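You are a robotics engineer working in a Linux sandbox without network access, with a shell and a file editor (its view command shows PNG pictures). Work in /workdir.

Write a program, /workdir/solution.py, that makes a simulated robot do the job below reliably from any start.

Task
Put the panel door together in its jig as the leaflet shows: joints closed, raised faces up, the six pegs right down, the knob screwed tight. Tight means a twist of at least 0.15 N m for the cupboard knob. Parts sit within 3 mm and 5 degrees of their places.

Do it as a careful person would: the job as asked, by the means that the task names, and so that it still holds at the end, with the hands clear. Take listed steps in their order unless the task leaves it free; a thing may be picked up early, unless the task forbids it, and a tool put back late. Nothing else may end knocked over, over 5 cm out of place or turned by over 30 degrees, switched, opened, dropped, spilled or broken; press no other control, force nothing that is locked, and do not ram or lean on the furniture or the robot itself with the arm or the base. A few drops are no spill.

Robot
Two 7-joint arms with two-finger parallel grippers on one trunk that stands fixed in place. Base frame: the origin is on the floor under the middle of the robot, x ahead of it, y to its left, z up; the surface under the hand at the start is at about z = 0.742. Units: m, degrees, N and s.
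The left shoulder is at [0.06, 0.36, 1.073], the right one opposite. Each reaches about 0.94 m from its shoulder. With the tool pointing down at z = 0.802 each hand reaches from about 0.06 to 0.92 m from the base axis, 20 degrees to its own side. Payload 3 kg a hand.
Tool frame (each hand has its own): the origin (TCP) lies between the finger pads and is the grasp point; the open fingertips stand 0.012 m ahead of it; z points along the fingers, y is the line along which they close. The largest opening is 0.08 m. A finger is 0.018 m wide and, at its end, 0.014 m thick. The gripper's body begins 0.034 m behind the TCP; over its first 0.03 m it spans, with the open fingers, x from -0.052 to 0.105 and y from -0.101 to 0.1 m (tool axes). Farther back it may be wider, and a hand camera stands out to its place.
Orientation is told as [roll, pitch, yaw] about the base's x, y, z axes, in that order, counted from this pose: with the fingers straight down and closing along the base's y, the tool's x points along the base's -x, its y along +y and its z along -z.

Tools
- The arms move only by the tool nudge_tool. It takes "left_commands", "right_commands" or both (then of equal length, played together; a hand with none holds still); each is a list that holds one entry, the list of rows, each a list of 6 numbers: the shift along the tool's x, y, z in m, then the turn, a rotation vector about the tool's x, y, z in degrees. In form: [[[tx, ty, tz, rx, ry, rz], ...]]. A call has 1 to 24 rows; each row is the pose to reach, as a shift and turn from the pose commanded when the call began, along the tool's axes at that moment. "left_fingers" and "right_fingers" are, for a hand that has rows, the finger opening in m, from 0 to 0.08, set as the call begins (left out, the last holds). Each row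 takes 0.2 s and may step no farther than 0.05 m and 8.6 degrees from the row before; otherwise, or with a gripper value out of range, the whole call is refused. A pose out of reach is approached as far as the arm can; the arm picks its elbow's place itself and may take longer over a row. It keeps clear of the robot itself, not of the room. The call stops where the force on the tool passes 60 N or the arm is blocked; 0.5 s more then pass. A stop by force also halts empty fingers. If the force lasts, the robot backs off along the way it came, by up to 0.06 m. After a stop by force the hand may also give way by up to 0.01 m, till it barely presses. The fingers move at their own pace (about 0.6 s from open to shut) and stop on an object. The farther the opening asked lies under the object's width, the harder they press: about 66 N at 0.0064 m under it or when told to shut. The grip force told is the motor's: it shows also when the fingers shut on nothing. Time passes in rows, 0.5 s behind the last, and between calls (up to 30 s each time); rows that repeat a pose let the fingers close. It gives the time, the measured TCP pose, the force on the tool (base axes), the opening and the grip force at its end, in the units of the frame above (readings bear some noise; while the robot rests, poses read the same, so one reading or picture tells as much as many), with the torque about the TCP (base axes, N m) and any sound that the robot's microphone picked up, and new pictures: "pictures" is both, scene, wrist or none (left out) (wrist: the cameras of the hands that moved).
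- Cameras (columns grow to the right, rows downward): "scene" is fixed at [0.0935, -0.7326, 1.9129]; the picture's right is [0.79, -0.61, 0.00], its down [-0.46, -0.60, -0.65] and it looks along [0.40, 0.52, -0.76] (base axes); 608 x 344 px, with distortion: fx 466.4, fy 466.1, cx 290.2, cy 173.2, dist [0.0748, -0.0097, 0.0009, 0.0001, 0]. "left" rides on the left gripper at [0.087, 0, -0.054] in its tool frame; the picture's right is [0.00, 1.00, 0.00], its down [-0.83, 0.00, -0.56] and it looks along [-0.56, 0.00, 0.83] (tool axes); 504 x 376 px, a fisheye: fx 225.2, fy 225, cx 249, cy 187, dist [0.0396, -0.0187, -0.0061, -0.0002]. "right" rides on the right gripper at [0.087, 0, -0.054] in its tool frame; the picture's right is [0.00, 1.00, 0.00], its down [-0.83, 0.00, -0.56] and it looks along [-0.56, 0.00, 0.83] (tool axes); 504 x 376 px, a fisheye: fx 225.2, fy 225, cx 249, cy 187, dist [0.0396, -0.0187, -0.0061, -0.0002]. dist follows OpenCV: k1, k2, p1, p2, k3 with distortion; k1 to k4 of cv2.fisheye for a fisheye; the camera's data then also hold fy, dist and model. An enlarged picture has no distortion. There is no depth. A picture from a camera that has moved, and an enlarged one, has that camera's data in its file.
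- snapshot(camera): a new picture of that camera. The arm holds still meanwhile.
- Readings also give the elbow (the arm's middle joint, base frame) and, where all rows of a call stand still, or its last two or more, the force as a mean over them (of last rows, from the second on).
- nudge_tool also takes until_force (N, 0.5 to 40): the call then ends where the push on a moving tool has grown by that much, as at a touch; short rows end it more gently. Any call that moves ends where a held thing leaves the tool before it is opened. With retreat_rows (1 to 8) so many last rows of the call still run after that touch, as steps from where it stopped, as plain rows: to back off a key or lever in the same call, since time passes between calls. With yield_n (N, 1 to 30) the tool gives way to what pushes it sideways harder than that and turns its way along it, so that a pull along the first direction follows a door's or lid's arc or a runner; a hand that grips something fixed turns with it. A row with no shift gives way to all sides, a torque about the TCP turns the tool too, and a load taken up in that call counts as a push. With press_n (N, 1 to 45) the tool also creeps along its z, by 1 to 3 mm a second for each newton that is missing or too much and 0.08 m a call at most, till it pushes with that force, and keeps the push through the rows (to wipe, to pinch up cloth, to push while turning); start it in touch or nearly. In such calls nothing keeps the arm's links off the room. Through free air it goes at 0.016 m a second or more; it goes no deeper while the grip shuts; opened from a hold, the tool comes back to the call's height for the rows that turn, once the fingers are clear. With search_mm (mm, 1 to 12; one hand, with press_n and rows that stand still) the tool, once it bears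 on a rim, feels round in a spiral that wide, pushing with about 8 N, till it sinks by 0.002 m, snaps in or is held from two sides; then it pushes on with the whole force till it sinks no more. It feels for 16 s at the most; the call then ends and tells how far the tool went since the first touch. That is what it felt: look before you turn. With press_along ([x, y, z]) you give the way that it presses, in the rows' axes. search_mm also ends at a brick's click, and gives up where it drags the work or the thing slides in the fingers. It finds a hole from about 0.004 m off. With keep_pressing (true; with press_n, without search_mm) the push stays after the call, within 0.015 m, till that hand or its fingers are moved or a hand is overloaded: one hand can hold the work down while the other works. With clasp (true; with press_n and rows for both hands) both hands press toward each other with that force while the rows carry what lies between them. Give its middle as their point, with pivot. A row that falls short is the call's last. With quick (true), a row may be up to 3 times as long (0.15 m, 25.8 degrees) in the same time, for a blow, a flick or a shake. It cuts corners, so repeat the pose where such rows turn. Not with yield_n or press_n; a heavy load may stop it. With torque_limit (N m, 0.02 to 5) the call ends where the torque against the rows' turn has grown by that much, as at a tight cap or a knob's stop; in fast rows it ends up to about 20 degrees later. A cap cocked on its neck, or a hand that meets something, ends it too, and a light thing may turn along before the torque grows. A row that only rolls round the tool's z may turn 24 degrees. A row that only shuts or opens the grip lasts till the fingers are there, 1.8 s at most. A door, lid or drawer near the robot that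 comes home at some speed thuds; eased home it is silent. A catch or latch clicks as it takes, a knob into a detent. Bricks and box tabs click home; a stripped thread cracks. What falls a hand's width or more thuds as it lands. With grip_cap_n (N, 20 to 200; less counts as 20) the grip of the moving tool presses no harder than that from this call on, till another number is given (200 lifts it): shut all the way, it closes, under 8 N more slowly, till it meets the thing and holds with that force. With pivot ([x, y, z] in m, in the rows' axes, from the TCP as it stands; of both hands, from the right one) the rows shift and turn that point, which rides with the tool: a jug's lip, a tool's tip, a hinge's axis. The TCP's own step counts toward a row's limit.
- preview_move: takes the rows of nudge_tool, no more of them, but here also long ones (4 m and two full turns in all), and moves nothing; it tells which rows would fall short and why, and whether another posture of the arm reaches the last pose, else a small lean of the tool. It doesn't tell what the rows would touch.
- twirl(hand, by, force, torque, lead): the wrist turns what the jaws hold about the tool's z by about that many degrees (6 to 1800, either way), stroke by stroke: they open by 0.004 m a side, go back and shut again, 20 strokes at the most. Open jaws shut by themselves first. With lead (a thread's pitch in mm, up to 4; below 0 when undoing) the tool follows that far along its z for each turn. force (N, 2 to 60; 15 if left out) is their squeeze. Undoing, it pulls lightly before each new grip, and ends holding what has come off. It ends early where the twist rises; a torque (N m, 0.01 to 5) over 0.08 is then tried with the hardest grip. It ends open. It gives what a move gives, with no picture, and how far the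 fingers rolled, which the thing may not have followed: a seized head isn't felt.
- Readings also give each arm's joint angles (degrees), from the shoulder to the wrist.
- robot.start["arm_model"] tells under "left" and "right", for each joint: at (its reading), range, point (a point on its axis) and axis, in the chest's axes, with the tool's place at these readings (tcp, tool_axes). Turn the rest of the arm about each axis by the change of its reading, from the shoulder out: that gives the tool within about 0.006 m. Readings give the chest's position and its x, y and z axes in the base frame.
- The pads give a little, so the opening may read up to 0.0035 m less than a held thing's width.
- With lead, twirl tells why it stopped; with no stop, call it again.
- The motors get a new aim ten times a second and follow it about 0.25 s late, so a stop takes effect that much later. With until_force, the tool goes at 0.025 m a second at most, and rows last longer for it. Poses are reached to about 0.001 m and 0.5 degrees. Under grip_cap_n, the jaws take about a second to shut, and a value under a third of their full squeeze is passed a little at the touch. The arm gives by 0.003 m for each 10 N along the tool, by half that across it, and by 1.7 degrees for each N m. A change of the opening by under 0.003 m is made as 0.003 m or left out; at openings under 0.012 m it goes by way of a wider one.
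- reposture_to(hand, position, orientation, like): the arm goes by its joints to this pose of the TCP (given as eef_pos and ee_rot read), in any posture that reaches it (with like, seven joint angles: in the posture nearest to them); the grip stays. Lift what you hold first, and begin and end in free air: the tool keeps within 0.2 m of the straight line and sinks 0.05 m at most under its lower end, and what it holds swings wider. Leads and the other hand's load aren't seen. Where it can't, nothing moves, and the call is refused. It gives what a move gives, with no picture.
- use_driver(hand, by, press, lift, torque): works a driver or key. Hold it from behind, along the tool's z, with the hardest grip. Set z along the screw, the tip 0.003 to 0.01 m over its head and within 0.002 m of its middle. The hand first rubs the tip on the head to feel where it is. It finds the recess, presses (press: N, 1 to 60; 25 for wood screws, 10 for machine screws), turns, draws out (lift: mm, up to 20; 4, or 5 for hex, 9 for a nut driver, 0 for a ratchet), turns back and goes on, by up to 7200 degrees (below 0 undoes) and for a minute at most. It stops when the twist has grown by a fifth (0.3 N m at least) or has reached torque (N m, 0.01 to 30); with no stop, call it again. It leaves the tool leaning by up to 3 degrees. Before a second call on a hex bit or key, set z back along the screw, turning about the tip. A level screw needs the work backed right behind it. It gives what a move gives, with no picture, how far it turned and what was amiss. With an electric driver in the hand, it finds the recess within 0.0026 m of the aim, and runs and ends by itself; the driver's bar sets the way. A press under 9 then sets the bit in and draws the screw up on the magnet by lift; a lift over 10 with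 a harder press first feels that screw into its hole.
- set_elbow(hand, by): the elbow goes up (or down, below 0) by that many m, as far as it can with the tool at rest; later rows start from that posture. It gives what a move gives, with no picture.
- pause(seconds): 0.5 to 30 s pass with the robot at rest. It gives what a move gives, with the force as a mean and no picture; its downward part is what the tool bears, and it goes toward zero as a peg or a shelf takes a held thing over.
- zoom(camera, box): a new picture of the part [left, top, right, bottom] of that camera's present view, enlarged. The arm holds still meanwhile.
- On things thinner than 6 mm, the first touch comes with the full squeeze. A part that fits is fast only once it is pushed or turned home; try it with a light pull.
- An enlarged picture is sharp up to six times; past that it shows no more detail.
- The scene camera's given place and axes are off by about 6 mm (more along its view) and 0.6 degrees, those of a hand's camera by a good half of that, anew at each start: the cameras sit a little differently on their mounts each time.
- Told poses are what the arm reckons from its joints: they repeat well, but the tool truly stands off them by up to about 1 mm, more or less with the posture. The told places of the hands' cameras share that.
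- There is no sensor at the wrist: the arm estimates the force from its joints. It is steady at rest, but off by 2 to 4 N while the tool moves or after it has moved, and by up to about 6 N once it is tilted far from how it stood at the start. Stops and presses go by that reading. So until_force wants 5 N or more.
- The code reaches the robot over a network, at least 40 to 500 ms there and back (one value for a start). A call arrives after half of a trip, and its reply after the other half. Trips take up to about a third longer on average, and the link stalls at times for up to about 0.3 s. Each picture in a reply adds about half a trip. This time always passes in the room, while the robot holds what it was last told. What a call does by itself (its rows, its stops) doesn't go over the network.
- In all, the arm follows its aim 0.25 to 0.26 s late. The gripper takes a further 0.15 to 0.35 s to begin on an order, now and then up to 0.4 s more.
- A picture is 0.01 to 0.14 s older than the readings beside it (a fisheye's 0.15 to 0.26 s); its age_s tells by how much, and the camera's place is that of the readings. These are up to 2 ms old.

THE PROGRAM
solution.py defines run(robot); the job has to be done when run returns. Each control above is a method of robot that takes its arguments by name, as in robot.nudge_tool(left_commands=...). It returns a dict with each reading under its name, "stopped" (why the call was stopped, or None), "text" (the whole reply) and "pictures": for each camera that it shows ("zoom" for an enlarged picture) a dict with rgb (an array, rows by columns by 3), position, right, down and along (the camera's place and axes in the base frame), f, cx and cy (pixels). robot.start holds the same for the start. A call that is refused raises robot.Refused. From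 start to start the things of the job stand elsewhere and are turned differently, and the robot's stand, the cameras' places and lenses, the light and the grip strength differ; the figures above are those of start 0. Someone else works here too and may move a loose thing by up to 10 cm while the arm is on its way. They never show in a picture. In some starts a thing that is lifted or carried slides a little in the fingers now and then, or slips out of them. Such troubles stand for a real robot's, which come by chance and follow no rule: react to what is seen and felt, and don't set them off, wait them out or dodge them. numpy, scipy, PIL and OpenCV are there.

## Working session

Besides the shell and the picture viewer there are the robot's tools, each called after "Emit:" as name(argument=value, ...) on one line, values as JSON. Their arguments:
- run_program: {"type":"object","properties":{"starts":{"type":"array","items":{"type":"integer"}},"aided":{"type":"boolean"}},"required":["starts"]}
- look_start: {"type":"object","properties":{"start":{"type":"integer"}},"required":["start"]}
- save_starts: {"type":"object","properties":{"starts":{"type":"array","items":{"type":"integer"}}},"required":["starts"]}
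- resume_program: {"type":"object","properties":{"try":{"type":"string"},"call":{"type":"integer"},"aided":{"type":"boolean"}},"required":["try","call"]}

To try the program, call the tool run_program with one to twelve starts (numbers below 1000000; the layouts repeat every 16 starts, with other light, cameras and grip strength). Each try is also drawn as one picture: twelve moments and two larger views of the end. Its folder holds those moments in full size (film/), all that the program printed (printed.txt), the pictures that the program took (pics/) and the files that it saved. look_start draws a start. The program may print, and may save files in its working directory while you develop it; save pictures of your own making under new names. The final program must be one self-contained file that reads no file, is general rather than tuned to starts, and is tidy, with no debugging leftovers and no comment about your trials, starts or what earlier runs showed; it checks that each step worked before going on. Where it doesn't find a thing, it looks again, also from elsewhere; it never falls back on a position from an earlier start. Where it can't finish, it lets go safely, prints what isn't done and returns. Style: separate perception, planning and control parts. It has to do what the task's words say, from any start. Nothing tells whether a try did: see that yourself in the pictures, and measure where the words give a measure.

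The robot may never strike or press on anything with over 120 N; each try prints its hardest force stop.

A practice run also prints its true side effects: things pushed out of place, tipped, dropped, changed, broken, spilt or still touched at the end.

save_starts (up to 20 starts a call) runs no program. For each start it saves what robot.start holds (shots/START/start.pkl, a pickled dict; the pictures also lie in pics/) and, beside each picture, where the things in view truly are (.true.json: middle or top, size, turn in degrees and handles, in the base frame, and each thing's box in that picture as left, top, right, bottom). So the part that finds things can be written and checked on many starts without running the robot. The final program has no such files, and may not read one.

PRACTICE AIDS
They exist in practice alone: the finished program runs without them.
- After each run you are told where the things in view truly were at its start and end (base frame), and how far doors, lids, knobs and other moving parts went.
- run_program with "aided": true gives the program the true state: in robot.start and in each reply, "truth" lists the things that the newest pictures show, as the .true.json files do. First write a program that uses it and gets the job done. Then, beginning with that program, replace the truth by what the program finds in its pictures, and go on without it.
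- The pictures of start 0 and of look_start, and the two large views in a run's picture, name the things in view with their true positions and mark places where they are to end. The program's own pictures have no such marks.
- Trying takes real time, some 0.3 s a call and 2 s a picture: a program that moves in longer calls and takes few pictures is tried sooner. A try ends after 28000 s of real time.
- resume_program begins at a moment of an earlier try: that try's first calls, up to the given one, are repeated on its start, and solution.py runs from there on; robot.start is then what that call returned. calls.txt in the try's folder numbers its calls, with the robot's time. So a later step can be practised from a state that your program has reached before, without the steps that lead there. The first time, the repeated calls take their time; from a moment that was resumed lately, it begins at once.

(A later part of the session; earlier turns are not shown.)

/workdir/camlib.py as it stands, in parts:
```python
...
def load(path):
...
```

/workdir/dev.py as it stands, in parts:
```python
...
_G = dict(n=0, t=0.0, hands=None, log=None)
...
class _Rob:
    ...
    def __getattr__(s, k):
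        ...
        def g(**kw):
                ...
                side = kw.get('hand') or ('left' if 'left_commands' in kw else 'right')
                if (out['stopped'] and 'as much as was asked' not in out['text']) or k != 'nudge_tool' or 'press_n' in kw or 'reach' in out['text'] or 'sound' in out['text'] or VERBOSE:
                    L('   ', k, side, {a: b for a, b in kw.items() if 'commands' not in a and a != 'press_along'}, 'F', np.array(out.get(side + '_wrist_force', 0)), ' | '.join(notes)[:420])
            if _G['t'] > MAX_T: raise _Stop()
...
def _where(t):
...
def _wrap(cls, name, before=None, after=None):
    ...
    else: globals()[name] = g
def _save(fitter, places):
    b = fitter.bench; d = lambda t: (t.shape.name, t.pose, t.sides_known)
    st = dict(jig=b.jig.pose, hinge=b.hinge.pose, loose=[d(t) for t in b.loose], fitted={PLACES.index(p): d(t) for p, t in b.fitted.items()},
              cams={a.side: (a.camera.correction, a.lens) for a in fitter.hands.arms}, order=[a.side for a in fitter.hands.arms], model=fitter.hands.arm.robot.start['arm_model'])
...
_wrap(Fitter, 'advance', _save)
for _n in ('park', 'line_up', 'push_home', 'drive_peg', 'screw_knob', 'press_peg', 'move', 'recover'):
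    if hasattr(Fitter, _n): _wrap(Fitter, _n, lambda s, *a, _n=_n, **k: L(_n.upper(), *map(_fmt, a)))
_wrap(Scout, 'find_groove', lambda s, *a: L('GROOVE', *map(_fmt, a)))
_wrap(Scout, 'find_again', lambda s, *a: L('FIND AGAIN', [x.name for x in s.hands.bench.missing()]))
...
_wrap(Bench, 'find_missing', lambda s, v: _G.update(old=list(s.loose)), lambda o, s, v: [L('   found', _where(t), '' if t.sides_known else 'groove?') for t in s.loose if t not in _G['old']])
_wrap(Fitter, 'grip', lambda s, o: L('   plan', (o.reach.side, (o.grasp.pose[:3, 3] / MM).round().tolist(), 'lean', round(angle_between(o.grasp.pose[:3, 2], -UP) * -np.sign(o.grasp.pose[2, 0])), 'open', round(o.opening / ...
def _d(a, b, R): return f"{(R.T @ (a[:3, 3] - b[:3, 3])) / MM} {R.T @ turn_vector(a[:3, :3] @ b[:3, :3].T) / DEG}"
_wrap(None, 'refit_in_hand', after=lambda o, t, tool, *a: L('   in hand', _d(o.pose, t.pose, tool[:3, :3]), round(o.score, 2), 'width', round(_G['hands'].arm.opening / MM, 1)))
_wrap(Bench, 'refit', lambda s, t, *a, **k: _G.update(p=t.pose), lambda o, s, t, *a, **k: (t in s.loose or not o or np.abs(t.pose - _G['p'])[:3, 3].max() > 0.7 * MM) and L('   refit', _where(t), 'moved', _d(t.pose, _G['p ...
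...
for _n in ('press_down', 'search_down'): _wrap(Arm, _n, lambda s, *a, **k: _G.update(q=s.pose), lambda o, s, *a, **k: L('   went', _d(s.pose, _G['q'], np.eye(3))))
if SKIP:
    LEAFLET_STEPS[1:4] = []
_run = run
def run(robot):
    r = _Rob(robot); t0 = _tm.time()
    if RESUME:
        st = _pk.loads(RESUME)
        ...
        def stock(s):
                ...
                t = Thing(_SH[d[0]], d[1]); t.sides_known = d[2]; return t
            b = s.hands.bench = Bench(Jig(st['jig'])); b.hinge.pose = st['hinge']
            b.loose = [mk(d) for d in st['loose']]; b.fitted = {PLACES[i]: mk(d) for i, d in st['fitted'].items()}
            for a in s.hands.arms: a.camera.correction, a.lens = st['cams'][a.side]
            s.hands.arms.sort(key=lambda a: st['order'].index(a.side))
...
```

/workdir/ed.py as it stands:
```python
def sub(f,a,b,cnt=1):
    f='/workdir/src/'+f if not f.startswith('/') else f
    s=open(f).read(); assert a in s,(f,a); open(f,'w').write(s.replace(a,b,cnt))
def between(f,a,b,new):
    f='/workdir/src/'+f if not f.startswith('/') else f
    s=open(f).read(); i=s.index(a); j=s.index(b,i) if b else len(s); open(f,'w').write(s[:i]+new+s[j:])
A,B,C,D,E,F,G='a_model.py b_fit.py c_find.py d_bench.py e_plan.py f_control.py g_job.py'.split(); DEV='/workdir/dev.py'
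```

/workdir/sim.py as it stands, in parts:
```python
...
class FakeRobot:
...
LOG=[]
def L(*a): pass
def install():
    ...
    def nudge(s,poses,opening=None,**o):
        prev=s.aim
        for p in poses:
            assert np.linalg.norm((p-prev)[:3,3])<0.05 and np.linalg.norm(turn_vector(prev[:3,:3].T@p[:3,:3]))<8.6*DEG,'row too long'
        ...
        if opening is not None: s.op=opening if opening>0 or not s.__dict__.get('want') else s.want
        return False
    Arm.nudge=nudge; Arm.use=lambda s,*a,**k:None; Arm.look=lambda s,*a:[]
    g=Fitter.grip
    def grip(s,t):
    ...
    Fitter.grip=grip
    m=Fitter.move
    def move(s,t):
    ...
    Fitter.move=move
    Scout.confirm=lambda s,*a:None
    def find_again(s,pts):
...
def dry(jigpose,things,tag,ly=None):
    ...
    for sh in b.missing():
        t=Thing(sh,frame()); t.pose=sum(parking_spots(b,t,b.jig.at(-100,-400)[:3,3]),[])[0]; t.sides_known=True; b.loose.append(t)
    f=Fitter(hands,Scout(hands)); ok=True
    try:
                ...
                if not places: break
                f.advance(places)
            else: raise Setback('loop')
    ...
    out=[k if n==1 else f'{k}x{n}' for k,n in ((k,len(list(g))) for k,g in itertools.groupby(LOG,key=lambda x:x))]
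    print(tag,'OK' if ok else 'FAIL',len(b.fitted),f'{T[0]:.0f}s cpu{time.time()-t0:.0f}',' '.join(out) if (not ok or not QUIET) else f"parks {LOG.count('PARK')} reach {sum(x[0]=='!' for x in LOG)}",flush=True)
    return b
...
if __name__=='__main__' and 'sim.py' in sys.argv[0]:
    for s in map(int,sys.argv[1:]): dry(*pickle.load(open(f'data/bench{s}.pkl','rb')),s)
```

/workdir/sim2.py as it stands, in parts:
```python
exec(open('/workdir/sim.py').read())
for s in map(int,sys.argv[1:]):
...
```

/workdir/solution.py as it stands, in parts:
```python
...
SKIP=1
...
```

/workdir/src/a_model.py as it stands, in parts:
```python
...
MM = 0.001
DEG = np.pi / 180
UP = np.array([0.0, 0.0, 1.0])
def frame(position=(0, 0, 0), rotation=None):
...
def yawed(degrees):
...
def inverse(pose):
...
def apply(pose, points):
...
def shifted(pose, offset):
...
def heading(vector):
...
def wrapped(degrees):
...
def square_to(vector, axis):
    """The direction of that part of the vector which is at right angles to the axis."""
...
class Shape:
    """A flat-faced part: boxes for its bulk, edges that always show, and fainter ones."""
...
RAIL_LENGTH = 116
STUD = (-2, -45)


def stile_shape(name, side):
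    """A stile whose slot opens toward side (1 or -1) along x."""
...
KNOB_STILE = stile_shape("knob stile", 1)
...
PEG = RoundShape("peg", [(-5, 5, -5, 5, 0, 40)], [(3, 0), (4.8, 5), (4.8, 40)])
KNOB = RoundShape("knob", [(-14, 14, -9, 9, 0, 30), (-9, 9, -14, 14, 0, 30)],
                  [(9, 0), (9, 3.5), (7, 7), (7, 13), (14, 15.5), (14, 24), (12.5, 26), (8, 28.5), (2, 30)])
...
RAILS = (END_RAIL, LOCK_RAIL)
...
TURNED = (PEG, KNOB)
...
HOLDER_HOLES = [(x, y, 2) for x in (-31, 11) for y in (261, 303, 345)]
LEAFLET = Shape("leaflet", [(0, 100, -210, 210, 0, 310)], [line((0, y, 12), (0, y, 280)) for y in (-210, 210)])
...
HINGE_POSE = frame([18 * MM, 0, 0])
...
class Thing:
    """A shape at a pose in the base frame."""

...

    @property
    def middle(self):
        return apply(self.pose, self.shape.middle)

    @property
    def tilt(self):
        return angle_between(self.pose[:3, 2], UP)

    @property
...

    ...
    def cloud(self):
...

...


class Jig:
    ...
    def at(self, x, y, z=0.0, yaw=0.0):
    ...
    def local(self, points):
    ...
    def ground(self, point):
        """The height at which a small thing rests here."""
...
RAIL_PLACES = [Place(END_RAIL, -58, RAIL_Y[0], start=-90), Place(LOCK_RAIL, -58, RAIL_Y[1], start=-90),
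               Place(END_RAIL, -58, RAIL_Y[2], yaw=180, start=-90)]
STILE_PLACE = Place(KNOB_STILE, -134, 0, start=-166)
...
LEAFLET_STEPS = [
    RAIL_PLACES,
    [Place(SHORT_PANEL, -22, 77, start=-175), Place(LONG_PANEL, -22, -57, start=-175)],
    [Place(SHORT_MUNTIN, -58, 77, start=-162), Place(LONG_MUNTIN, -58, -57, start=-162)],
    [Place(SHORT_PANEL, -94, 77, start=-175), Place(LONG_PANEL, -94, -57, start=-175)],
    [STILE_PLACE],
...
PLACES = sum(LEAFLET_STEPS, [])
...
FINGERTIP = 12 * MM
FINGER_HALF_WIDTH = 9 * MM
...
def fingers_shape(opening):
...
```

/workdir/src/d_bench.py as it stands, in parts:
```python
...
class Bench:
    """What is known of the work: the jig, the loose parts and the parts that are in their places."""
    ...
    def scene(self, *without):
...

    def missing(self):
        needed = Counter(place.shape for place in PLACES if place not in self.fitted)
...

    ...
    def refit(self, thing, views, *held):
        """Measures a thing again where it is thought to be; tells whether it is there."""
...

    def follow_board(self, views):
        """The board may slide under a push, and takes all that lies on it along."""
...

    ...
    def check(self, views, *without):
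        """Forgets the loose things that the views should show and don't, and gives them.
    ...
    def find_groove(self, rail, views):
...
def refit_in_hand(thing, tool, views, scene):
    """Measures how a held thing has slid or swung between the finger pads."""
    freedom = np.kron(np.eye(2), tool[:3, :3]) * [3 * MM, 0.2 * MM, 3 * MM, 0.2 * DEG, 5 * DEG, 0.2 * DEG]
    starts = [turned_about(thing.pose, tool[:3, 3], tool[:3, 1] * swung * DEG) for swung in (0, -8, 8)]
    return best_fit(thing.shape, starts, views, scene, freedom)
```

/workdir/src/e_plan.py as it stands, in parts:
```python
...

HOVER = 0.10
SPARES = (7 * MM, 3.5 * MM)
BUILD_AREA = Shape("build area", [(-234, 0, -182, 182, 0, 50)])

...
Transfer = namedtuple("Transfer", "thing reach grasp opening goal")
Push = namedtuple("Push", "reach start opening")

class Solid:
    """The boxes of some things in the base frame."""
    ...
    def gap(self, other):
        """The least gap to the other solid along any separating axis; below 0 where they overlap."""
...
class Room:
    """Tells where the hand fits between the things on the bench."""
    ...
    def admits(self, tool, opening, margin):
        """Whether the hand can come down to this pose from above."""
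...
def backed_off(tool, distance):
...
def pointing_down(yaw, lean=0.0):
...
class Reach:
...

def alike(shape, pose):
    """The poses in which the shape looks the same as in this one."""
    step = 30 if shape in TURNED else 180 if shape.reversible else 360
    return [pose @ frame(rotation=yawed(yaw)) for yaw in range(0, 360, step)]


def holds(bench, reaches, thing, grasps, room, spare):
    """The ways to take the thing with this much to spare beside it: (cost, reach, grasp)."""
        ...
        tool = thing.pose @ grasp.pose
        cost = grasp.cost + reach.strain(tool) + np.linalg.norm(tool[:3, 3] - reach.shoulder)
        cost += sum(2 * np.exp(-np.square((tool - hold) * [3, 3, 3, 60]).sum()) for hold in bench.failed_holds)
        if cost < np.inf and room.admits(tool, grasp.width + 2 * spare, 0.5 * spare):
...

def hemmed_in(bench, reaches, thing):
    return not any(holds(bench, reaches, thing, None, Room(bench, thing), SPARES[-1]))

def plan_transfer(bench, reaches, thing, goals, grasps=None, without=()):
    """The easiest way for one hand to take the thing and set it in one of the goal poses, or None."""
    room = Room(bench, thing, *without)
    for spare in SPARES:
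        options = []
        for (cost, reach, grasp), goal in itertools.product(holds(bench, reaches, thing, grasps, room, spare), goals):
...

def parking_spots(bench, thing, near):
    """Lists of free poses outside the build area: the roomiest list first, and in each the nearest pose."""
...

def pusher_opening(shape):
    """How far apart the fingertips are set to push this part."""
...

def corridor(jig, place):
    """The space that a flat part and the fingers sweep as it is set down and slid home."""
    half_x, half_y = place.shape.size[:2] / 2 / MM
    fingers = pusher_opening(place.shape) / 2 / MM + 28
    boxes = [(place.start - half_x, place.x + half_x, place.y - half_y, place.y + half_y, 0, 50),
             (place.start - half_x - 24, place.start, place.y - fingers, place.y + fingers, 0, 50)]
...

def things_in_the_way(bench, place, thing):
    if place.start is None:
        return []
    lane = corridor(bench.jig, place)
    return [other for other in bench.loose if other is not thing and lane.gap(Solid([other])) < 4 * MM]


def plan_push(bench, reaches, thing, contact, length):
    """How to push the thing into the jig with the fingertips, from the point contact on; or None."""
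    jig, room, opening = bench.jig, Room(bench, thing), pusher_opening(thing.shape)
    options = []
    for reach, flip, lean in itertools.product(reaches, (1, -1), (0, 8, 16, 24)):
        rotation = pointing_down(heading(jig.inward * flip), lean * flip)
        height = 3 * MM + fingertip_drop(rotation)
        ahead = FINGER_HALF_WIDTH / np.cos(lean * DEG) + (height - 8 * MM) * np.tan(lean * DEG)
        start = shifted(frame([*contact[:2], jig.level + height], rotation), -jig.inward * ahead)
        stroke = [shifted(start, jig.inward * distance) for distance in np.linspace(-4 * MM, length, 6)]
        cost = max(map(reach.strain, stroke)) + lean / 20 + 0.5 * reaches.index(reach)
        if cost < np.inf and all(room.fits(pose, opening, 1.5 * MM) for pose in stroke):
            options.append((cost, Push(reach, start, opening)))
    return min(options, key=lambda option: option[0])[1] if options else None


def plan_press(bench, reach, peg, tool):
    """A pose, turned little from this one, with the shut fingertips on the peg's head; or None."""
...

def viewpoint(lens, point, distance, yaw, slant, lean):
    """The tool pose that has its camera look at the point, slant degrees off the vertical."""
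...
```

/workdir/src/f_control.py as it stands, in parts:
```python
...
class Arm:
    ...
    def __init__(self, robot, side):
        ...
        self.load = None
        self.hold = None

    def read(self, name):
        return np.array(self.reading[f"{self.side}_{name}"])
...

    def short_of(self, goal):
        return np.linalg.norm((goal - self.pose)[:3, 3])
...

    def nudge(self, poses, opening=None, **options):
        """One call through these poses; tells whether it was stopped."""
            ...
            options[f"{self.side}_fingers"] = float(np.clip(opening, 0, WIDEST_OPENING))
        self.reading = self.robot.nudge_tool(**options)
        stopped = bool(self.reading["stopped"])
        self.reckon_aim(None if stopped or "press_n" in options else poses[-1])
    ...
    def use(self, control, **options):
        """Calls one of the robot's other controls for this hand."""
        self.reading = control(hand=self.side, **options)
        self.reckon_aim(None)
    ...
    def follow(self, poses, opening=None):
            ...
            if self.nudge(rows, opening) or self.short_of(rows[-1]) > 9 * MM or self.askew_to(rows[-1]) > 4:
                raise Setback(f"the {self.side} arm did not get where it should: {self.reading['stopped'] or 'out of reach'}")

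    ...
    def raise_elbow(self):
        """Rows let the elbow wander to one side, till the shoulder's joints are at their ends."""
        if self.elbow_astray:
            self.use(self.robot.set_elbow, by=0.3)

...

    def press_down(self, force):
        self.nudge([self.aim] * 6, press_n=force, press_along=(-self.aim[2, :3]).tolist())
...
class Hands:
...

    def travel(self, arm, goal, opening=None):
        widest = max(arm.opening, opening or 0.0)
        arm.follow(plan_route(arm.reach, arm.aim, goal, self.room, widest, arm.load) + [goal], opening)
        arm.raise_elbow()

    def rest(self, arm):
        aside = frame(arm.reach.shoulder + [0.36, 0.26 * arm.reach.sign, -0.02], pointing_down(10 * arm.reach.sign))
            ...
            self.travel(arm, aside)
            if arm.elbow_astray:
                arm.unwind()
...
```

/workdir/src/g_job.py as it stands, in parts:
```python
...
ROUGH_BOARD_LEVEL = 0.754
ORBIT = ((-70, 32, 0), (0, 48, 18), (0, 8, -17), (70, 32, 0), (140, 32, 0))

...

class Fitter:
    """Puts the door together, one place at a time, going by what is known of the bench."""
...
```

View /workdir/pics/m1.png

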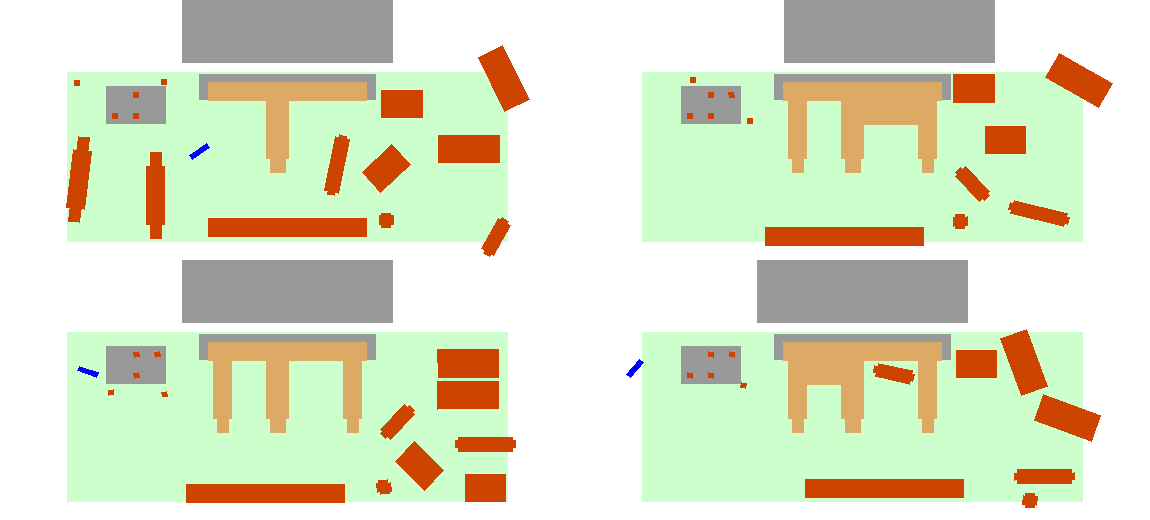

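```bash
cd /workdir && python - <<'E'
exec(open('ed.py').read())
between(E,'def parking_spots','def pusher_opening','''def free_spots(bench, thing, near):
    """Lists of free poses outside the build area: the roomiest list first, and in each the nearest pose."""
    jig, shape = bench.jig, thing.shape
    others, build_area = Solid(bench.scene(thing)), Solid([Thing(BUILD_AREA, jig.pose)])
    foot = np.array(list(itertools.product(*shape.boxes[0]))) * ([3, 3, 0] if shape in TURNED else [0.8, 0.8, 0])
    grid = [jig.at(x, y, yaw=yaw) for x in range(-256, 30, 22) for y in range(-418, 419, 22)
            for yaw in ((0,) if shape in TURNED else (0, 45, 90, 135))]
    grid = [pose for pose in grid if jig.board.distance(apply(pose, foot)).max() < MM]
    grid.sort(key=lambda pose: np.linalg.norm(pose[:3, 3] - near))
    solids = [Solid([Thing(shape, pose)]) for pose in grid]
    gaps = [solid.gap(others) if solid.gap(build_area) > 0 else 0.0 for solid in solids]
    free = [[pose for pose, gap in zip(grid, gaps) if gap > elbow_room * MM] for elbow_room in (35, 20, 6)]
    return [poses[:12] + poses[12::1 + len(poses) // 20] for poses in free]


def free_holder_holes(bench):
    holes = [bench.jig.at(*hole) for hole in HOLDER_HOLES]
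    return [hole for hole in holes if all(thing.distance(apply(hole, [PEG.middle]))[0] > 8 * MM for thing in bench.loose)]


def parking_poses(bench, thing, near):
    """Lists of poses in which the thing can be let go out of the way, the most desirable list first."""
    tiers = free_spots(bench, thing, near)
    turns = [frame(rotation=yawed(yaw)) for yaw in range(0, 360, 45 if thing.shape in TURNED else 180)]
    if thing.shape not in TURNED:
        ways = [[yaw @ way for yaw in turns for way in (tipping(thing) if thing.toppled else [frame()])]]
    else:
        as_it_lies = shifted(thing.pose, -np.array([*thing.middle[:2], thing.cloud[:, 2].min()]))
        ways = [[frame()], [yaw @ as_it_lies for yaw in turns if thing.toppled]]
    lists = [[spot @ way for spot in spots for way in kind] for spots in tiers for kind in ways]
    return [free_holder_holes(bench)] * (thing.shape is PEG) + lists


def plan_parking(bench, reaches, thing):
    """How to set the thing aside, the right way up if that can be done; or None."""
    transfers = (plan_transfer(bench, reaches, thing, poses) for poses in parking_poses(bench, thing, thing.middle))
    return next(filter(None, transfers), None)


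def plan_relay(bench, reaches, thing, goal, grasps):
    """How to bring the thing to a spot from where it can be taken to its goal; or None."""
    half_way = (thing.middle + bench.jig.at(-250, 0)[:3, 3]) / 2
    for pose in sum(parking_poses(bench, thing, half_way), [])[:400]:
        transfer = plan_transfer(bench, reaches, thing, [pose])
        if transfer and plan_transfer(bench, reaches, Thing(thing.shape, pose), [goal], grasps, [thing]):
            return transfer
    return None


def plan_clearing(bench, reaches, thing):
    """How to set aside the nearest neighbour of a thing that is hemmed in; or None."""
    gaps = {other: Solid([other]).gap(Solid([thing])) for other in bench.loose if other is not thing}
    transfers = (plan_parking(bench, reaches, other) for other in sorted(gaps, key=gaps.get) if gaps[other] < 30 * MM)
    return next(filter(None, transfers), None)


def plan_shove(bench, reaches, thing):
    """How to push a thing that is hemmed in to where the fingers get round it; or None."""
    others = Solid(bench.scene(thing))
    least_gap = min(others.gap(Solid([thing])), 3 * MM) - MM
    yaw = heading(thing.pose[:3, 2 if thing.toppled else 0])
    for length, way in itertools.product(np.array([25, 50, 75, 100]) * MM, (0, 90, 180, 270, 45, 135, 225, 315)):
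        direction = yawed(yaw + way)[:, 0]
        path = [Thing(thing.shape, shifted(thing.pose, direction * part)) for part in np.linspace(0, length, 5)]
        end = path[-1]
        if (bench.jig.ground(end.middle + 20 * MM * direction) == bench.jig.ground(thing.middle)
                and others.gap(Solid(path)) > least_gap and not hemmed_in(bench, reaches, end, thing)):
            push = plan_push(bench, reaches, thing, direction, length, 0.0)
            if push:
                return push
    return None


''')
sub(E,'''def hemmed_in(bench, reaches, thing):
    return not any(holds(bench, reaches, thing, None, Room(bench, thing), SPARES[-1]))''','''def hemmed_in(bench, reaches, thing, *without):
    return not any(holds(bench, reaches, thing, None, Room(bench, thing, *without), SPARES[-1]))''')
sub(E,'''    room = Room(bench, thing, *without)
    for spare in SPARES:''','''    room = Room(bench, thing, *without)
    goals = [pose for goal in goals for pose in alike(thing.shape, goal)]
    for spare in SPARES:''')
between(E,'def alike','def holds','''def alike(shape, pose):
    """The poses, turned about the vertical, in which the shape looks the same as in this one."""
    step = 360 if pose[2, 2] < 0.99 else 30 if shape in TURNED else 180 if shape.reversible else 360
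    return [pose @ frame(rotation=yawed(yaw)) for yaw in range(0, 360, step)]


''')
sub(E,"np.linalg.norm(tool[:3, 3] - reach.shoulder)\n","np.linalg.norm(tool[:3, 3] - reach.shoulder) + 0.1 * reaches.index(reach)\n")
sub(E,'Push = namedtuple("Push", "reach start opening")','Push = namedtuple("Push", "thing reach start opening direction length")')
between(E,'def things_in_the_way','def plan_press','''def things_in_the_way(bench, place, thing):
    """The loose things that lie on the thing, or where it has to pass."""
    others, solid = [other for other in bench.loose if other is not thing], Solid([thing])
    on_top = [other for other in others if other.middle[2] > thing.middle[2] + 4 * MM and solid.gap(Solid([other])) < MM]
    return on_top + [other for other in others if corridor(bench.jig, place).gap(Solid([other])) < 4 * MM]


def plan_push(bench, reaches, thing, direction, length, opening):
    """How to push the thing this far with the fingertips; or None."""
    room, solid, options = Room(bench, thing), Solid([thing]), []
    behind = thing.middle + direction * (((thing.cloud - thing.middle) @ direction).min() - 40 * MM)
    for reach, flip, lean in itertools.product(reaches, (1, -1), (0, 8, 16, 24, -12, -24)):
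        rotation = pointing_down(heading(direction * flip), lean * flip)
        start = frame([*behind[:2], thing.cloud[:, 2].min() + 3 * MM + fingertip_drop(rotation)], rotation)
        for _ in range(4):
            start = shifted(start, direction * solid.gap(Solid([Thing(fingers_shape(opening), start)])))
        stroke = [shifted(start, direction * distance) for distance in np.linspace(-RUN_UP, length, 6)]
        cost = max(map(reach.strain, stroke)) + max(lean / 20, -lean / 5) + 0.5 * reaches.index(reach)
        if cost < np.inf and all(room.admits(pose, opening, 1.5 * MM) for pose in stroke):
            options.append((cost, Push(thing, reach, start, opening, direction, length)))
    return min(options, key=lambda option: option[0])[1] if options else None


''')
sub(E,'HOVER = 0.10\n','HOVER = 0.10\nRUN_UP = 4 * MM\n')
between(E,'def corridor','    half_x, half_y','''def corridor(jig, place):
    """The space that a part and the fingers sweep as it is set down and brought home."""
    if place.shape in TURNED:
        return Solid([Thing(Shape("corridor", [(-22, 22, -22, 22, 20, 50)]), jig.at(place.x, place.y))])
''')

# ---- control
sub(F,'''        self.reading = self.robot.nudge_tool(**options)
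''','''        self.reading = self.ask(self.robot.nudge_tool, **options)
''')
sub(F,'''        self.reading = control(hand=self.side, **options)''','''        self.reading = self.ask(control, hand=self.side, **options)''')
sub(F,'''    def nudge(self''','''    def ask(self, control, **options):
        try:
            return control(**options)
        except self.robot.Refused as refusal:
            raise Setback(f"the {self.side} arm refused: {refusal}") from refusal

    def nudge(self''')
between(F,'    @property\n    def elbow_astray','    def short_of','''    @property
    def joints(self):
        return self.read("joint angles")

    def above(self, goal):
        return (self.pose - goal)[2, 3]

''')
sub(F,'        if self.elbow_astray:\n            self.use(','        if abs(np.sin(self.joints[1:3] * DEG).prod()) > 0.24:\n            self.use(')
sub(F,'if arm.elbow_astray:','if abs(arm.joints[2]) > 50 or abs(arm.joints[4]) > 60:')
between(F,'    def travel(self','    def rest(','''    def travel(self, arm, goal, opening=None):
        route = plan_route(arm.reach, arm.aim, goal, self.room, max(arm.opening, opening or 0.0), arm.load)
        arm.follow(route + [goal], opening)
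        arm.raise_elbow()

''')
sub(F,'''    def press_down(self''','''    def screw(self, degrees, pitch, torque):
        """Turns what is between the fingers clockwise; gives why that stopped early, or None."""
        self.use(self.robot.twirl, by=degrees, lead=pitch / MM, torque=torque)
        return self.reading["stopped"]

    def press_down(self''')
sub(D,'''    def missing(self):''','''    def open_places(self):
        """The places still to be filled in the leaflet's first unfinished step."""
        steps = ([place for place in step if place not in self.fitted] for step in LEAFLET_STEPS)
        return next(filter(None, steps), [])

    def missing(self):''')
sub(D,'''    def follow_board(''','''    def refit_height(self, thing, seat, views):
        """Measures how high a peg or knob stands over its seat; None if it is not there."""
        starts = [shifted(seat, UP * height * MM) for height in (0, 4, 8)]
        seen = best_fit(thing.shape, starts, views, self.scene(thing), FREE * [0.01, 0.01, 1, 0, 0, 0])
        if seen.score < LIKELY:
            return None
        thing.pose = seen.pose
        return (seen.pose - seat)[2, 3]

    def follow_board(''')

between(G,'class Fitter:',None,'''class Handler:
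    """Takes, carries, sets down and pushes single things."""

    def __init__(self, hands, scout):
        self.hands, self.scout, self.bench = hands, scout, hands.bench

    def arrange(self, thing, goal, grasps=None):
        """Plans the thing's transfer to the goal, shifting it or its neighbours first if need be."""
        for _ in range(4):
            task = self.bench, self.hands.reaches, thing
            transfer = plan_transfer(*task, [goal], grasps)
            if transfer:
                return transfer
            relay = not hemmed_in(*task) and plan_relay(*task, goal, grasps)
            if relay:
                self.move(relay)
            else:
                self.make_room(thing)
        raise Setback(f"the {thing.shape.name} cannot be brought to its place", thing)

    def make_room(self, thing):
        task = self.bench, self.hands.reaches, thing
        if transfer := plan_clearing(*task):
            self.move(transfer)
        elif shove := plan_shove(*task):
            self.push(shove)
        else:
            raise Setback(f"the {thing.shape.name} cannot be got at", thing)

    def park(self, thing):
        transfer = plan_parking(self.bench, self.hands.reaches, thing)
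        if transfer:
            self.move(transfer)
        else:
            self.make_room(thing)

    def move(self, transfer):
        thing = transfer.thing
        self.grip(transfer)
        self.set_down(transfer)
        if thing.tilt > 1 and thing.shape not in TURNED:
            self.bench.loose.remove(thing)
            self.scout.find_again([thing.middle])

    def straddle(self, transfer):
        """Looks at the thing once more and lowers the open fingers round it; gives the tool's pose."""
        thing = transfer.thing
        arm = self.hands.go(transfer.reach, shifted(thing.pose @ transfer.grasp.pose, UP * HOVER), transfer.opening)
        self.scout.confirm(thing, arm.look(thing.middle, thing.shape.radius + 15 * MM))
        tool = thing.pose @ transfer.grasp.pose
        arm.glide(backed_off(tool, 25 * MM if thing.shape in TURNED else 40 * MM))
        if arm.feel(tool) and arm.short_of(tool) > 3 * MM:
            self.bench.failed_holds.append(tool)
            raise Setback(f"the fingers met something beside the {thing.shape.name}", thing)
        return tool

    def grip(self, transfer):
        thing, tool, arm = transfer.thing, self.straddle(transfer), self.hands.arm
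        arm.set_fingers(0.0)
        if not -4.5 * MM < arm.opening - transfer.grasp.width < 2.5 * MM:
            self.bench.failed_holds.append(tool)
            arm.set_fingers(transfer.opening)
            raise Setback(f"the fingers did not close on the {thing.shape.name}", thing)
        self.bench.loose.remove(thing)
        arm.load, arm.hold = Thing(thing.shape, inverse(transfer.grasp.pose)), Hold(tool, arm.opening, transfer.opening)

    def bring(self, transfer, height):
        """Carries the load to this height over its goal and looks how it hangs; gives the views."""
        self.hands.arm.step(UP * 25 * MM)
        arm = self.hands.go(transfer.reach, shifted(transfer.goal @ transfer.grasp.pose, UP * height))
        held = Thing(arm.load.shape, arm.pose @ arm.load.pose)
        views = arm.look(held.middle - UP * 10 * MM, held.shape.radius + 25 * MM)
        arm.load.pose = inverse(arm.pose) @ refit_in_hand(held, arm.pose, views, self.bench.scene()).pose
        return views

    def set_down(self, transfer):
        self.bring(transfer, 27 * MM)
        arm = self.hands.arm
        tool = transfer.goal @ inverse(arm.load.pose)
        arm.glide(shifted(tool, UP * 20 * MM))
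        if arm.feel(shifted(tool, -UP * MM)) and arm.above(tool) > 9 * MM and transfer.thing.shape is PEG:
            arm.search_down(8, 4)
        if arm.above(tool) > 9 * MM:
            raise Setback(f"the {transfer.thing.shape.name} met something as it was set down")
        self.let_go(transfer.thing, transfer.goal)

    def let_go(self, thing, pose):
        arm = self.hands.arm
        arm.load, thing.pose = None, pose
        self.bench.loose.append(thing)
        arm.set_fingers(arm.hold.opening)
        arm.glide(backed_off(arm.aim, 30 * MM if thing.shape in TURNED else 50 * MM))

    def put_back(self):
        """Returns what the hand holds to where it was taken from."""
        arm = self.hands.arm
        self.hands.travel(arm, shifted(arm.hold.tool, UP * 35 * MM))
        arm.feel(arm.hold.tool)
        self.let_go(Thing(arm.load.shape, None), arm.pose @ arm.load.pose)

    def push(self, push, overrun=0.0):
        """Pushes no harder than the loose board bears, in a few goes if the thing is stiff."""
        behind, end = (shifted(push.start, push.direction * distance) for distance in (-RUN_UP, push.length + overrun))
        arm = self.hands.go(push.reach, shifted(behind, UP * 45 * MM), push.opening)
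        arm.glide(shifted(behind, UP * 25 * MM))
        if arm.feel(behind) and arm.above(behind) > 3 * MM:
            raise Setback(f"the fingers met something behind the {push.thing.shape.name}", push.thing)
        for force in (7, 8, 9):
            if not arm.feel(end, force) or arm.short_of(end) < overrun + MM:
                break
        travelled = (arm.pose - push.start)[:3, 3] @ push.direction
        push.thing.pose = shifted(push.thing.pose, push.direction * np.clip(travelled, 0, push.length))
        arm.step(-push.direction * 6 * MM)
        arm.step(UP * 50 * MM)

    def recover(self, setback):
        """Frees the hand, takes it out of the way, and looks for what is in doubt."""
        arm = self.hands.arm
        spots = [arm.pose[:3, 3]]
        if setback.doubtful in self.bench.loose:
            self.bench.loose.remove(setback.doubtful)
            spots = [setback.doubtful.middle]
        self.hands.withdraw()
        if arm.load:
            self.put_back()
            spots += [thing.middle for thing in self.bench.check(self.scout.look_round(spots[0]))]
        self.scout.find_again(spots)


class Fitter:
    """Puts the door together, one place at a time, going by what is known of the bench."""

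    def __init__(self, handler):
        self.handler = handler
        self.hands, self.scout, self.bench = handler.hands, handler.scout, handler.bench
        self.line_ups = Counter()

    @property
    def jig(self):
        return self.bench.jig

    def advance(self):
        """Does the next thing that brings one of the open places nearer to being filled."""
        places = self.bench.open_places()
        pairs = [(place, thing) for place in places for thing in self.bench.loose if thing.shape is place.shape]
        if not pairs:
            raise Setback(f"no {places[0].shape.name} is in sight")
        place, thing = min(pairs, key=lambda pair: self.effort(*pair))
        if in_the_way := things_in_the_way(self.bench, place, thing):
            self.handler.park(in_the_way[0])
        elif place.shape is PEG:
            (self.press_peg if self.started(thing, place) else self.start_peg)(thing, place)
        elif place.shape is KNOB:
            (self.tighten_knob if self.started(thing, place) else self.start_knob)(thing, place)
        elif thing.toppled:
            self.handler.park(thing)
        elif not thing.sides_known:
            self.scout.find_groove(thing)
        else:
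            (self.push_home if self.lined_up(thing, place) else self.line_up)(thing, place)

    def effort(self, place, thing):
        distance = np.linalg.norm(thing.middle - self.jig.at(place.start or place.x, place.y)[:3, 3])
        if thing.shape is PEG:
            return distance + thing.toppled + 2 * PLACES.index(place)
        return distance + len(things_in_the_way(self.bench, place, thing))

    def record(self, thing, place):
        self.bench.loose.remove(thing)
        self.bench.fitted[place] = thing

    # ---------------------------------------------------------------- the flat parts

    def lane(self, place):
        """The y at which a flat part has to be slid in, going by the parts that take it."""
        if place.shape in RAILS:
            return place.y
        rails = [rail for rail in RAIL_PLACES if place.shape is KNOB_STILE or abs(rail.y - place.y) < 90]
        return place.y + np.mean([self.rail_end(self.bench.fitted[rail]) - rail.y for rail in rails])

    def rail_end(self, rail):
        ends = self.jig.local(apply(rail.pose, np.array([[-70, 0, 0], [70, 0, 0]]) * MM))
        return ends[ends[:, 0].argmin(), 1]

    def offset(self, thing, place):
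        """How many millimetres a flat part is from its place along and across its lane, and how it is turned."""
        x, y, _ = self.jig.local(thing.pose[:3, 3])
        yaw = heading(thing.pose[:3, 0]) - heading(self.jig.inward) - place.yaw
        return x - place.x, y - self.lane(place), wrapped(2 * yaw) / 2 if thing.shape.reversible else wrapped(yaw)

    def lined_up(self, thing, place):
        along, across, yaw = self.offset(thing, place)
        flat = thing.tilt < 1 and thing.pose[2, 3] < self.jig.level + 2 * MM
        slack = min(1 + 0.4 * self.line_ups[place], 2.6)
        return flat and along > place.start - place.x - 6 and max(abs(across), abs(yaw)) < slack

    def inspect(self, thing, place):
        views = self.hands.look_at(self.jig.at(-85, 0.7 * place.y)[:3, 3], 0.25, 0.16)
        self.bench.follow_board(views)
        for rail in RAIL_PLACES:
            if rail in self.bench.fitted:
                self.bench.refit(self.bench.fitted[rail], views)
        self.scout.confirm(thing, views)

    def line_up(self, thing, place):
        """Sets the part down at the start of its lane; one that is stuck in the lane is drawn back first."""
        transfer = self.handler.arrange(thing, self.jig.at(place.start, self.lane(place), yaw=place.yaw))
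        self.handler.grip(transfer)
        along, across, _ = self.offset(thing, place)
        entered = place.x + along - place.start
        if self.line_ups[place] and abs(across) < 6 and entered > 3:
            self.hands.arm.feel(shifted(self.hands.arm.aim, -self.jig.inward * entered * MM), 2 * TOUCH)
        self.handler.set_down(transfer)
        self.line_ups[place] += 1
        self.inspect(thing, place)

    def push_home(self, thing, place):
        length = max(-self.offset(thing, place)[0], 0) * MM
        push = plan_push(self.bench, self.hands.reaches, thing, self.jig.inward, length, pusher_opening(thing.shape))
        if push is None:
            raise Setback(f"there is no room to push the {thing.shape.name}", thing)
        self.handler.push(push, 2.5 * MM)
        self.inspect(thing, place)
        along, across, yaw = self.offset(thing, place)
        widest_gap = -along + abs(yaw) * DEG * thing.shape.size[1] / MM / 2
        if widest_gap > 1.6 or along > 2.9 or max(abs(across), abs(yaw)) > 2.9:
            raise Setback(f"the {thing.shape.name} did not go home")
        self.record(thing, place)

    # ---------------------------------------------------------------- the pegs and the knob

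    def stile_of(self, place):
        return self.bench.hinge if place.x > 0 else self.bench.fitted[STILE_PLACE]

    def seat(self, place):
        """The place of a peg or knob, as it lies on its stile."""
        origin = HINGE_POSE[0, 3] / MM if place.x > 0 else STILE_PLACE.x
        return self.stile_of(place).pose @ frame(np.array([place.x - origin, place.y, place.z]) * MM)

    def started(self, thing, place):
        return thing.tilt < 15 and np.linalg.norm((thing.pose - self.seat(place))[:2, 3]) < 5 * MM

    def offer(self, thing, place, started, height, grasps=None):
        """Holds the thing at this height over its seat; gives the tool's pose with the thing in that seat."""
        transfer = self.handler.arrange(thing, shifted(self.seat(place), UP * started), grasps)
        self.handler.grip(transfer)
        views = self.handler.bring(transfer, height - started + 15 * MM)
        arm = self.hands.arm
        self.bench.refit(self.stile_of(place), views, Thing(thing.shape, arm.pose @ arm.load.pose))
        tool = frame(self.seat(place)[:3, 3], transfer.goal[:3, :3]) @ inverse(arm.load.pose)
        arm.glide(shifted(tool, UP * height))
        return tool

    def start_peg(self, peg, place):
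        tool, arm = self.offer(peg, place, PEG_STARTED, 26 * MM), self.hands.arm
        if arm.feel(shifted(tool, UP * PEG_STARTED)) and arm.above(tool) > 14 * MM:
            arm.search_down(10, 4)
        if arm.above(tool) > 14 * MM:
            raise Setback("a peg did not find its hole")
        self.handler.let_go(peg, shifted(self.seat(place), UP * PEG_STARTED))

    def press_peg(self, peg, place):
        """Presses the peg right down with the fingertips, which also tells how high it stands."""
        plan = plan_press(self.bench, self.hands.reaches, peg, self.seat(place), self.hands.arm.pose)
        if plan is None:
            raise Setback("there is no room to press a peg")
        reach, down = plan
        arm = self.hands.go(reach, shifted(down, UP * 25 * MM))
        arm.set_fingers(0.0)
        if not arm.feel(shifted(down, -UP * 7 * MM)):
            raise Setback("a peg is not in its hole", peg)
        for force in (20, 42):
            if arm.above(down) > 0.7 * MM:
                arm.press_down(force)
        proud = arm.above(down)
        peg.pose = shifted(self.seat(place), UP * max(proud, 0))
        arm.step(UP * 25 * MM)
        if proud > 2.2 * MM:
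            self.handler.park(peg)
            raise Setback("a peg does not go right down")
        self.record(peg, place)

    def start_knob(self, knob, place):
        tool = self.offer(knob, place, THREAD_LENGTH, 16 * MM, list(upright_grasps(KNOB, [0])))
        arm = self.hands.arm
        arm.feel(tool)
        touched = arm.above(tool)
        arm.search_down(8, 4)
        if arm.above(tool) > max(THREAD_LENGTH + 2 * MM, touched - 1.7 * MM):
            raise Setback("the knob did not find its screw")
        arm.load = None
        arm.screw(720, THREAD_PITCH, TIGHT)
        self.handler.let_go(knob, shifted(self.seat(place), UP * (THREAD_LENGTH - 2 * THREAD_PITCH)))
        self.knob_height(knob, place)

    def knob_height(self, knob, place):
        views = self.hands.look_at(knob.middle, 0.2, 0.1, 50)
        self.bench.refit(self.stile_of(place), views)
        height = self.bench.refit_height(knob, self.seat(place), views)
        if height is None:
            raise Setback("the knob is not on its screw", knob)
        return height

    def tighten_knob(self, knob, place):
        hold = plan_transfer(self.bench, self.hands.reaches, knob, [knob.pose], list(upright_grasps(KNOB, [0])))
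        if hold is None:
            raise Setback("there is no room to turn the knob")
        tool, arm = self.handler.straddle(hold), self.hands.arm
        arm.feel(shifted(tool, UP * (self.seat(place) - knob.pose)[2, 3]))
        stop = arm.screw(1800, THREAD_PITCH, TIGHT)
        arm.set_fingers(hold.opening)
        arm.step(UP * 40 * MM)
        if self.knob_height(knob, place) < 2 * MM and stop:
            self.record(knob, place)


def persist(action, done, recover):
    """Repeats the action till it is done, recovering from setbacks."""
    setbacks, pending = [], None
    for _ in range(MOST_ACTIONS):
        try:
            if pending:
                recover(pending)
                pending = None
            action()
        except Setback as setback:
            pending = setback
            setbacks.append(setback)
        if done():
            return
        if len(setbacks) == MOST_SETBACKS:
            break
    raise Unfinished(setbacks[-1] if setbacks else "no headway is being made")


def assemble(hands):
    scout = Scout(hands)
    persist(scout.take_stock, lambda: hands.bench and hands.bench.loose, lambda setback: hands.withdraw())
    handler = Handler(hands, scout)
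    fitter = Fitter(handler)
    try:
        for count in range(len(PLACES)):
            persist(fitter.advance, lambda: len(hands.bench.fitted) > count, handler.recover)
    finally:
        if hands.arm.load:
            hands.withdraw()
            handler.put_back()


def run(robot):
    hands = Hands(robot)
    try:
        assemble(hands)
        print("The door is together.")
    except (Unfinished, Setback) as reason:
        left = Counter(place.shape.name for place in PLACES if not hands.bench or place not in hands.bench.fitted)
        print(f"Stopped because {reason}. Not fitted: " + ", ".join(f"{count} x {name}" for name, count in left.items()))
    try:
        hands.withdraw()
        hands.rest(hands.arm)
    except Setback as reason:
        print(f"The hands may not be clear: {reason}.")
''')
sub(G,"ORBIT = (","PEG_STARTED = 8 * MM\nTIGHT = 0.24\nMOST_ACTIONS = 30\nMOST_SETBACKS = 8\nORBIT = (")
sub(A,"STUD = (-2, -45)\n","STUD = (-2, -45)\nTHREAD_LENGTH = 6.7 * MM\nTHREAD_PITCH = 1 * MM\n")
between(E,'def plan_press','def viewpoint','''def plan_press(bench, reaches, peg, seat, tool):
    """A reach and a pose, turned little from the tool's, with the shut fingertips on the seated peg; or None."""
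    room, head, options = Room(bench, peg), apply(seat, UP * PEG.height), []
    for reach, yaw, lean in itertools.product(reaches, range(-180, 180, 30), (0, 15, -15, -30, -40)):
        rotation = pointing_down(heading(tool[:3, 1]) - 90 + yaw, lean)
        pose = frame(head - rotation @ [np.sign(lean) * FINGER_HALF_WIDTH, 0, FINGERTIP], rotation)
        cost = reach.strain(pose) + abs(lean) / 15 + abs(yaw) / 300 + 2 * reaches.index(reach)
        if cost < np.inf and room.admits(pose, 0.0, 3 * MM):
            options.append((cost, reach, pose))
    return min(options, key=lambda option: option[0])[1:] if options else None


''')
sub(F,'''    def rest(self''','''    def withdraw(self):
        """Lifts the working hand off the work, and brings its arm into a good posture."""
        arm = self.arm
        arm.raise_elbow()
        arm.step(UP * 40 * MM)
        if arm.cramped and not arm.load:
            arm.cramped = False
            arm.step(UP * 0.1 + 0.1 * square_to(arm.reach.shoulder - arm.pose[:3, 3], UP))
            self.rest(arm)
            arm.unwind()

    def rest(self''')
sub(F,'''                raise Setback(f"the {self.side} arm did not get''','''                self.cramped = not self.reading["stopped"]
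                raise Setback(f"the {self.side} arm did not get''')
sub(F,'''        self.hold = None
''','''        self.hold = None
        self.cramped = False
''')
sub(D,'''    return best_fit(thing.shape, starts, views, scene, freedom)
''','''    seen = best_fit(thing.shape, starts, views, scene, freedom)
    beyond_doubt = np.linalg.norm(seen.cloud - thing.cloud, axis=1).max() > (2 if thing.shape in TURNED else 4.5) * MM
    return seen if seen.score > LIKELY and beyond_doubt else thing
''')
sub(D,'''"""Measures how a held thing has slid or swung between the finger pads."""''','''"""The held thing as it is seen, if it has clearly slid or swung between the pads, or else as it is."""''')

# ---- harness
sub(DEV,"def _save(fitter, places):","def _save(fitter):")
sub(DEV,"hinge=b.hinge.pose,","hinge=b.hinge.pose, leaflet=(b.leaflet.shape is LEAFLET, b.leaflet.pose),")
sub(DEV,"b.hinge.pose = st['hinge']\n","b.hinge.pose = st['hinge']\n            if st.get('leaflet', (0,))[0]: b.leaflet = Thing(LEAFLET, st['leaflet'][1])\n")
between(DEV,"for _n in ('park'","_wrap(Scout, 'find_groove'","""for _c, _ns in ((Fitter, 'line_up push_home start_peg press_peg start_knob tighten_knob'), (Handler, 'park move make_room put_back')):
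    for _n in _ns.split(): _wrap(_c, _n, lambda s, *a, _n=_n, **k: L(_n.upper(), *map(_fmt, a)))
_wrap(Fitter, 'knob_height', after=lambda o, *a: L('   knob height', round(o / MM, 1)))
_wrap(Fitter, 'record', lambda s, t, p: L('DONE', _where(t)))
_wrap(Bench, 'find_leaflet', after=lambda o, s, v: L(_where(s.leaflet)))
""")
sub(DEV,"_wrap(Fitter, 'grip'","_wrap(Handler, 'grip'"); sub(DEV,"'goal', s.jig.local","'goal', s.bench.jig.local")
sub(DEV,"""_wrap(None, 'refit_in_hand', after=lambda o, t, tool, *a: L('   in hand', _d(o.pose, t.pose, tool[:3, :3]), round(o.score, 2),""","""_wrap(None, 'best_fit', after=lambda o, *a: _G.update(bf=o))
_wrap(None, 'refit_in_hand', after=lambda o, t, tool, *a: L('   in hand', t.shape.name, 'SLID' if o is not t else '', _d(_G['bf'].pose, t.pose, tool[:3, :3]), round(_G['bf'].score, 2),""")
sub(DEV,"""if SKIP:
    LEAFLET_STEPS[1:4] = []""","""if SKIP:
    LEAFLET_STEPS[1:4] = []
_persist = persist
def persist(action, done, recover):
    b = _G['hands'].bench
    if not (b and b.loose + list(b.fitted) and (done() or not b.open_places())): _persist(action, done, recover)""")
sub(DEV,"or k != 'nudge_tool' or","or k == 'twirl' or"); sub(DEV,"or 'reach' in out['text'] or","or ('reach' in out['text'] and k != 'set_elbow') or")
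sub(DEV,"""L('   ', k, side, {a""","""L('   ', k, side, out['stopped'] if k == 'twirl' else '', {a""")
S='/workdir/sim.py'
s=open(S).read().replace('Fitter.grip','Handler.grip').replace('Fitter.move','Handler.move').replace('f=Fitter(hands,Scout(hands))','f=Fitter(Handler(hands,Scout(hands)))').replace('f.advance(places)','f.advance()').replace('parking_spots','free_spots')
s=s.replace("        return False\n","        return 'until_force' in o and s.opening==0 and poses[-1][2,3]<z0-.02\n").replace("        prev=s.aim\n","        prev=s.aim; z0=prev[2,3]\n")
s=s.replace("    Scout.confirm=","    Arm.screw=lambda *a:'tight'; Bench.refit_height=lambda *a:0\n    pu=Handler.push\n    Handler.push=lambda s,p,o=0:(o or LOG.append('SHOVE'),pu(s,p,o))\n    Scout.confirm=").replace("reach {sum","shoves {LOG.count('SHOVE')} reach {sum")
open(S,'w').write(s)
E
cat > sim3.py <<'E'
src=open('/workdir/sim2.py').read().replace("for s in map(int,sys.argv[1:]):\n  for k in range(3):","for s,kk in (map(int,a.split('.')) for a in sys.argv[1:]):\n  for k in [kk]:")
exec(src)
E
export OMP_NUM_THREADS=1 OPENBLAS_NUM_THREADS=1; rm data/fail*; python sim3.py 0.2 6.0 15.0 > o1.txt 2>&1 & python sim3.py 10.2 14.2 13.0 > o2.txt 2>&1; wait; cat o1.txt o2.txt | cut -c1-900
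```

```text
0.2 OK 17 513s cpu22 parks 3 shoves 0 reach 0
6.0 FAIL 4 146s cpu7 PARK knobsti:l endrail:l lockrai:l endrail:l shortpa:r SETBACK the short muntin cannot be got at
15.0 OK 17 542s cpu25 parks 3 shoves 0 reach 0
10.2 OK 17 519s cpu19 parks 2 shoves 1 reach 0
14.2 missing ['long muntin']
14.2 OK 17 484s cpu21 parks 2 shoves 1 reach 0
13.0 OK 17 494s cpu19 parks 2 shoves 0 reach 0
```

```bash
cd /workdir && python build.py dev maxt=2000 && python -m pyflakes solution.py 2>/dev/null | head
```

```text
(no output)
```

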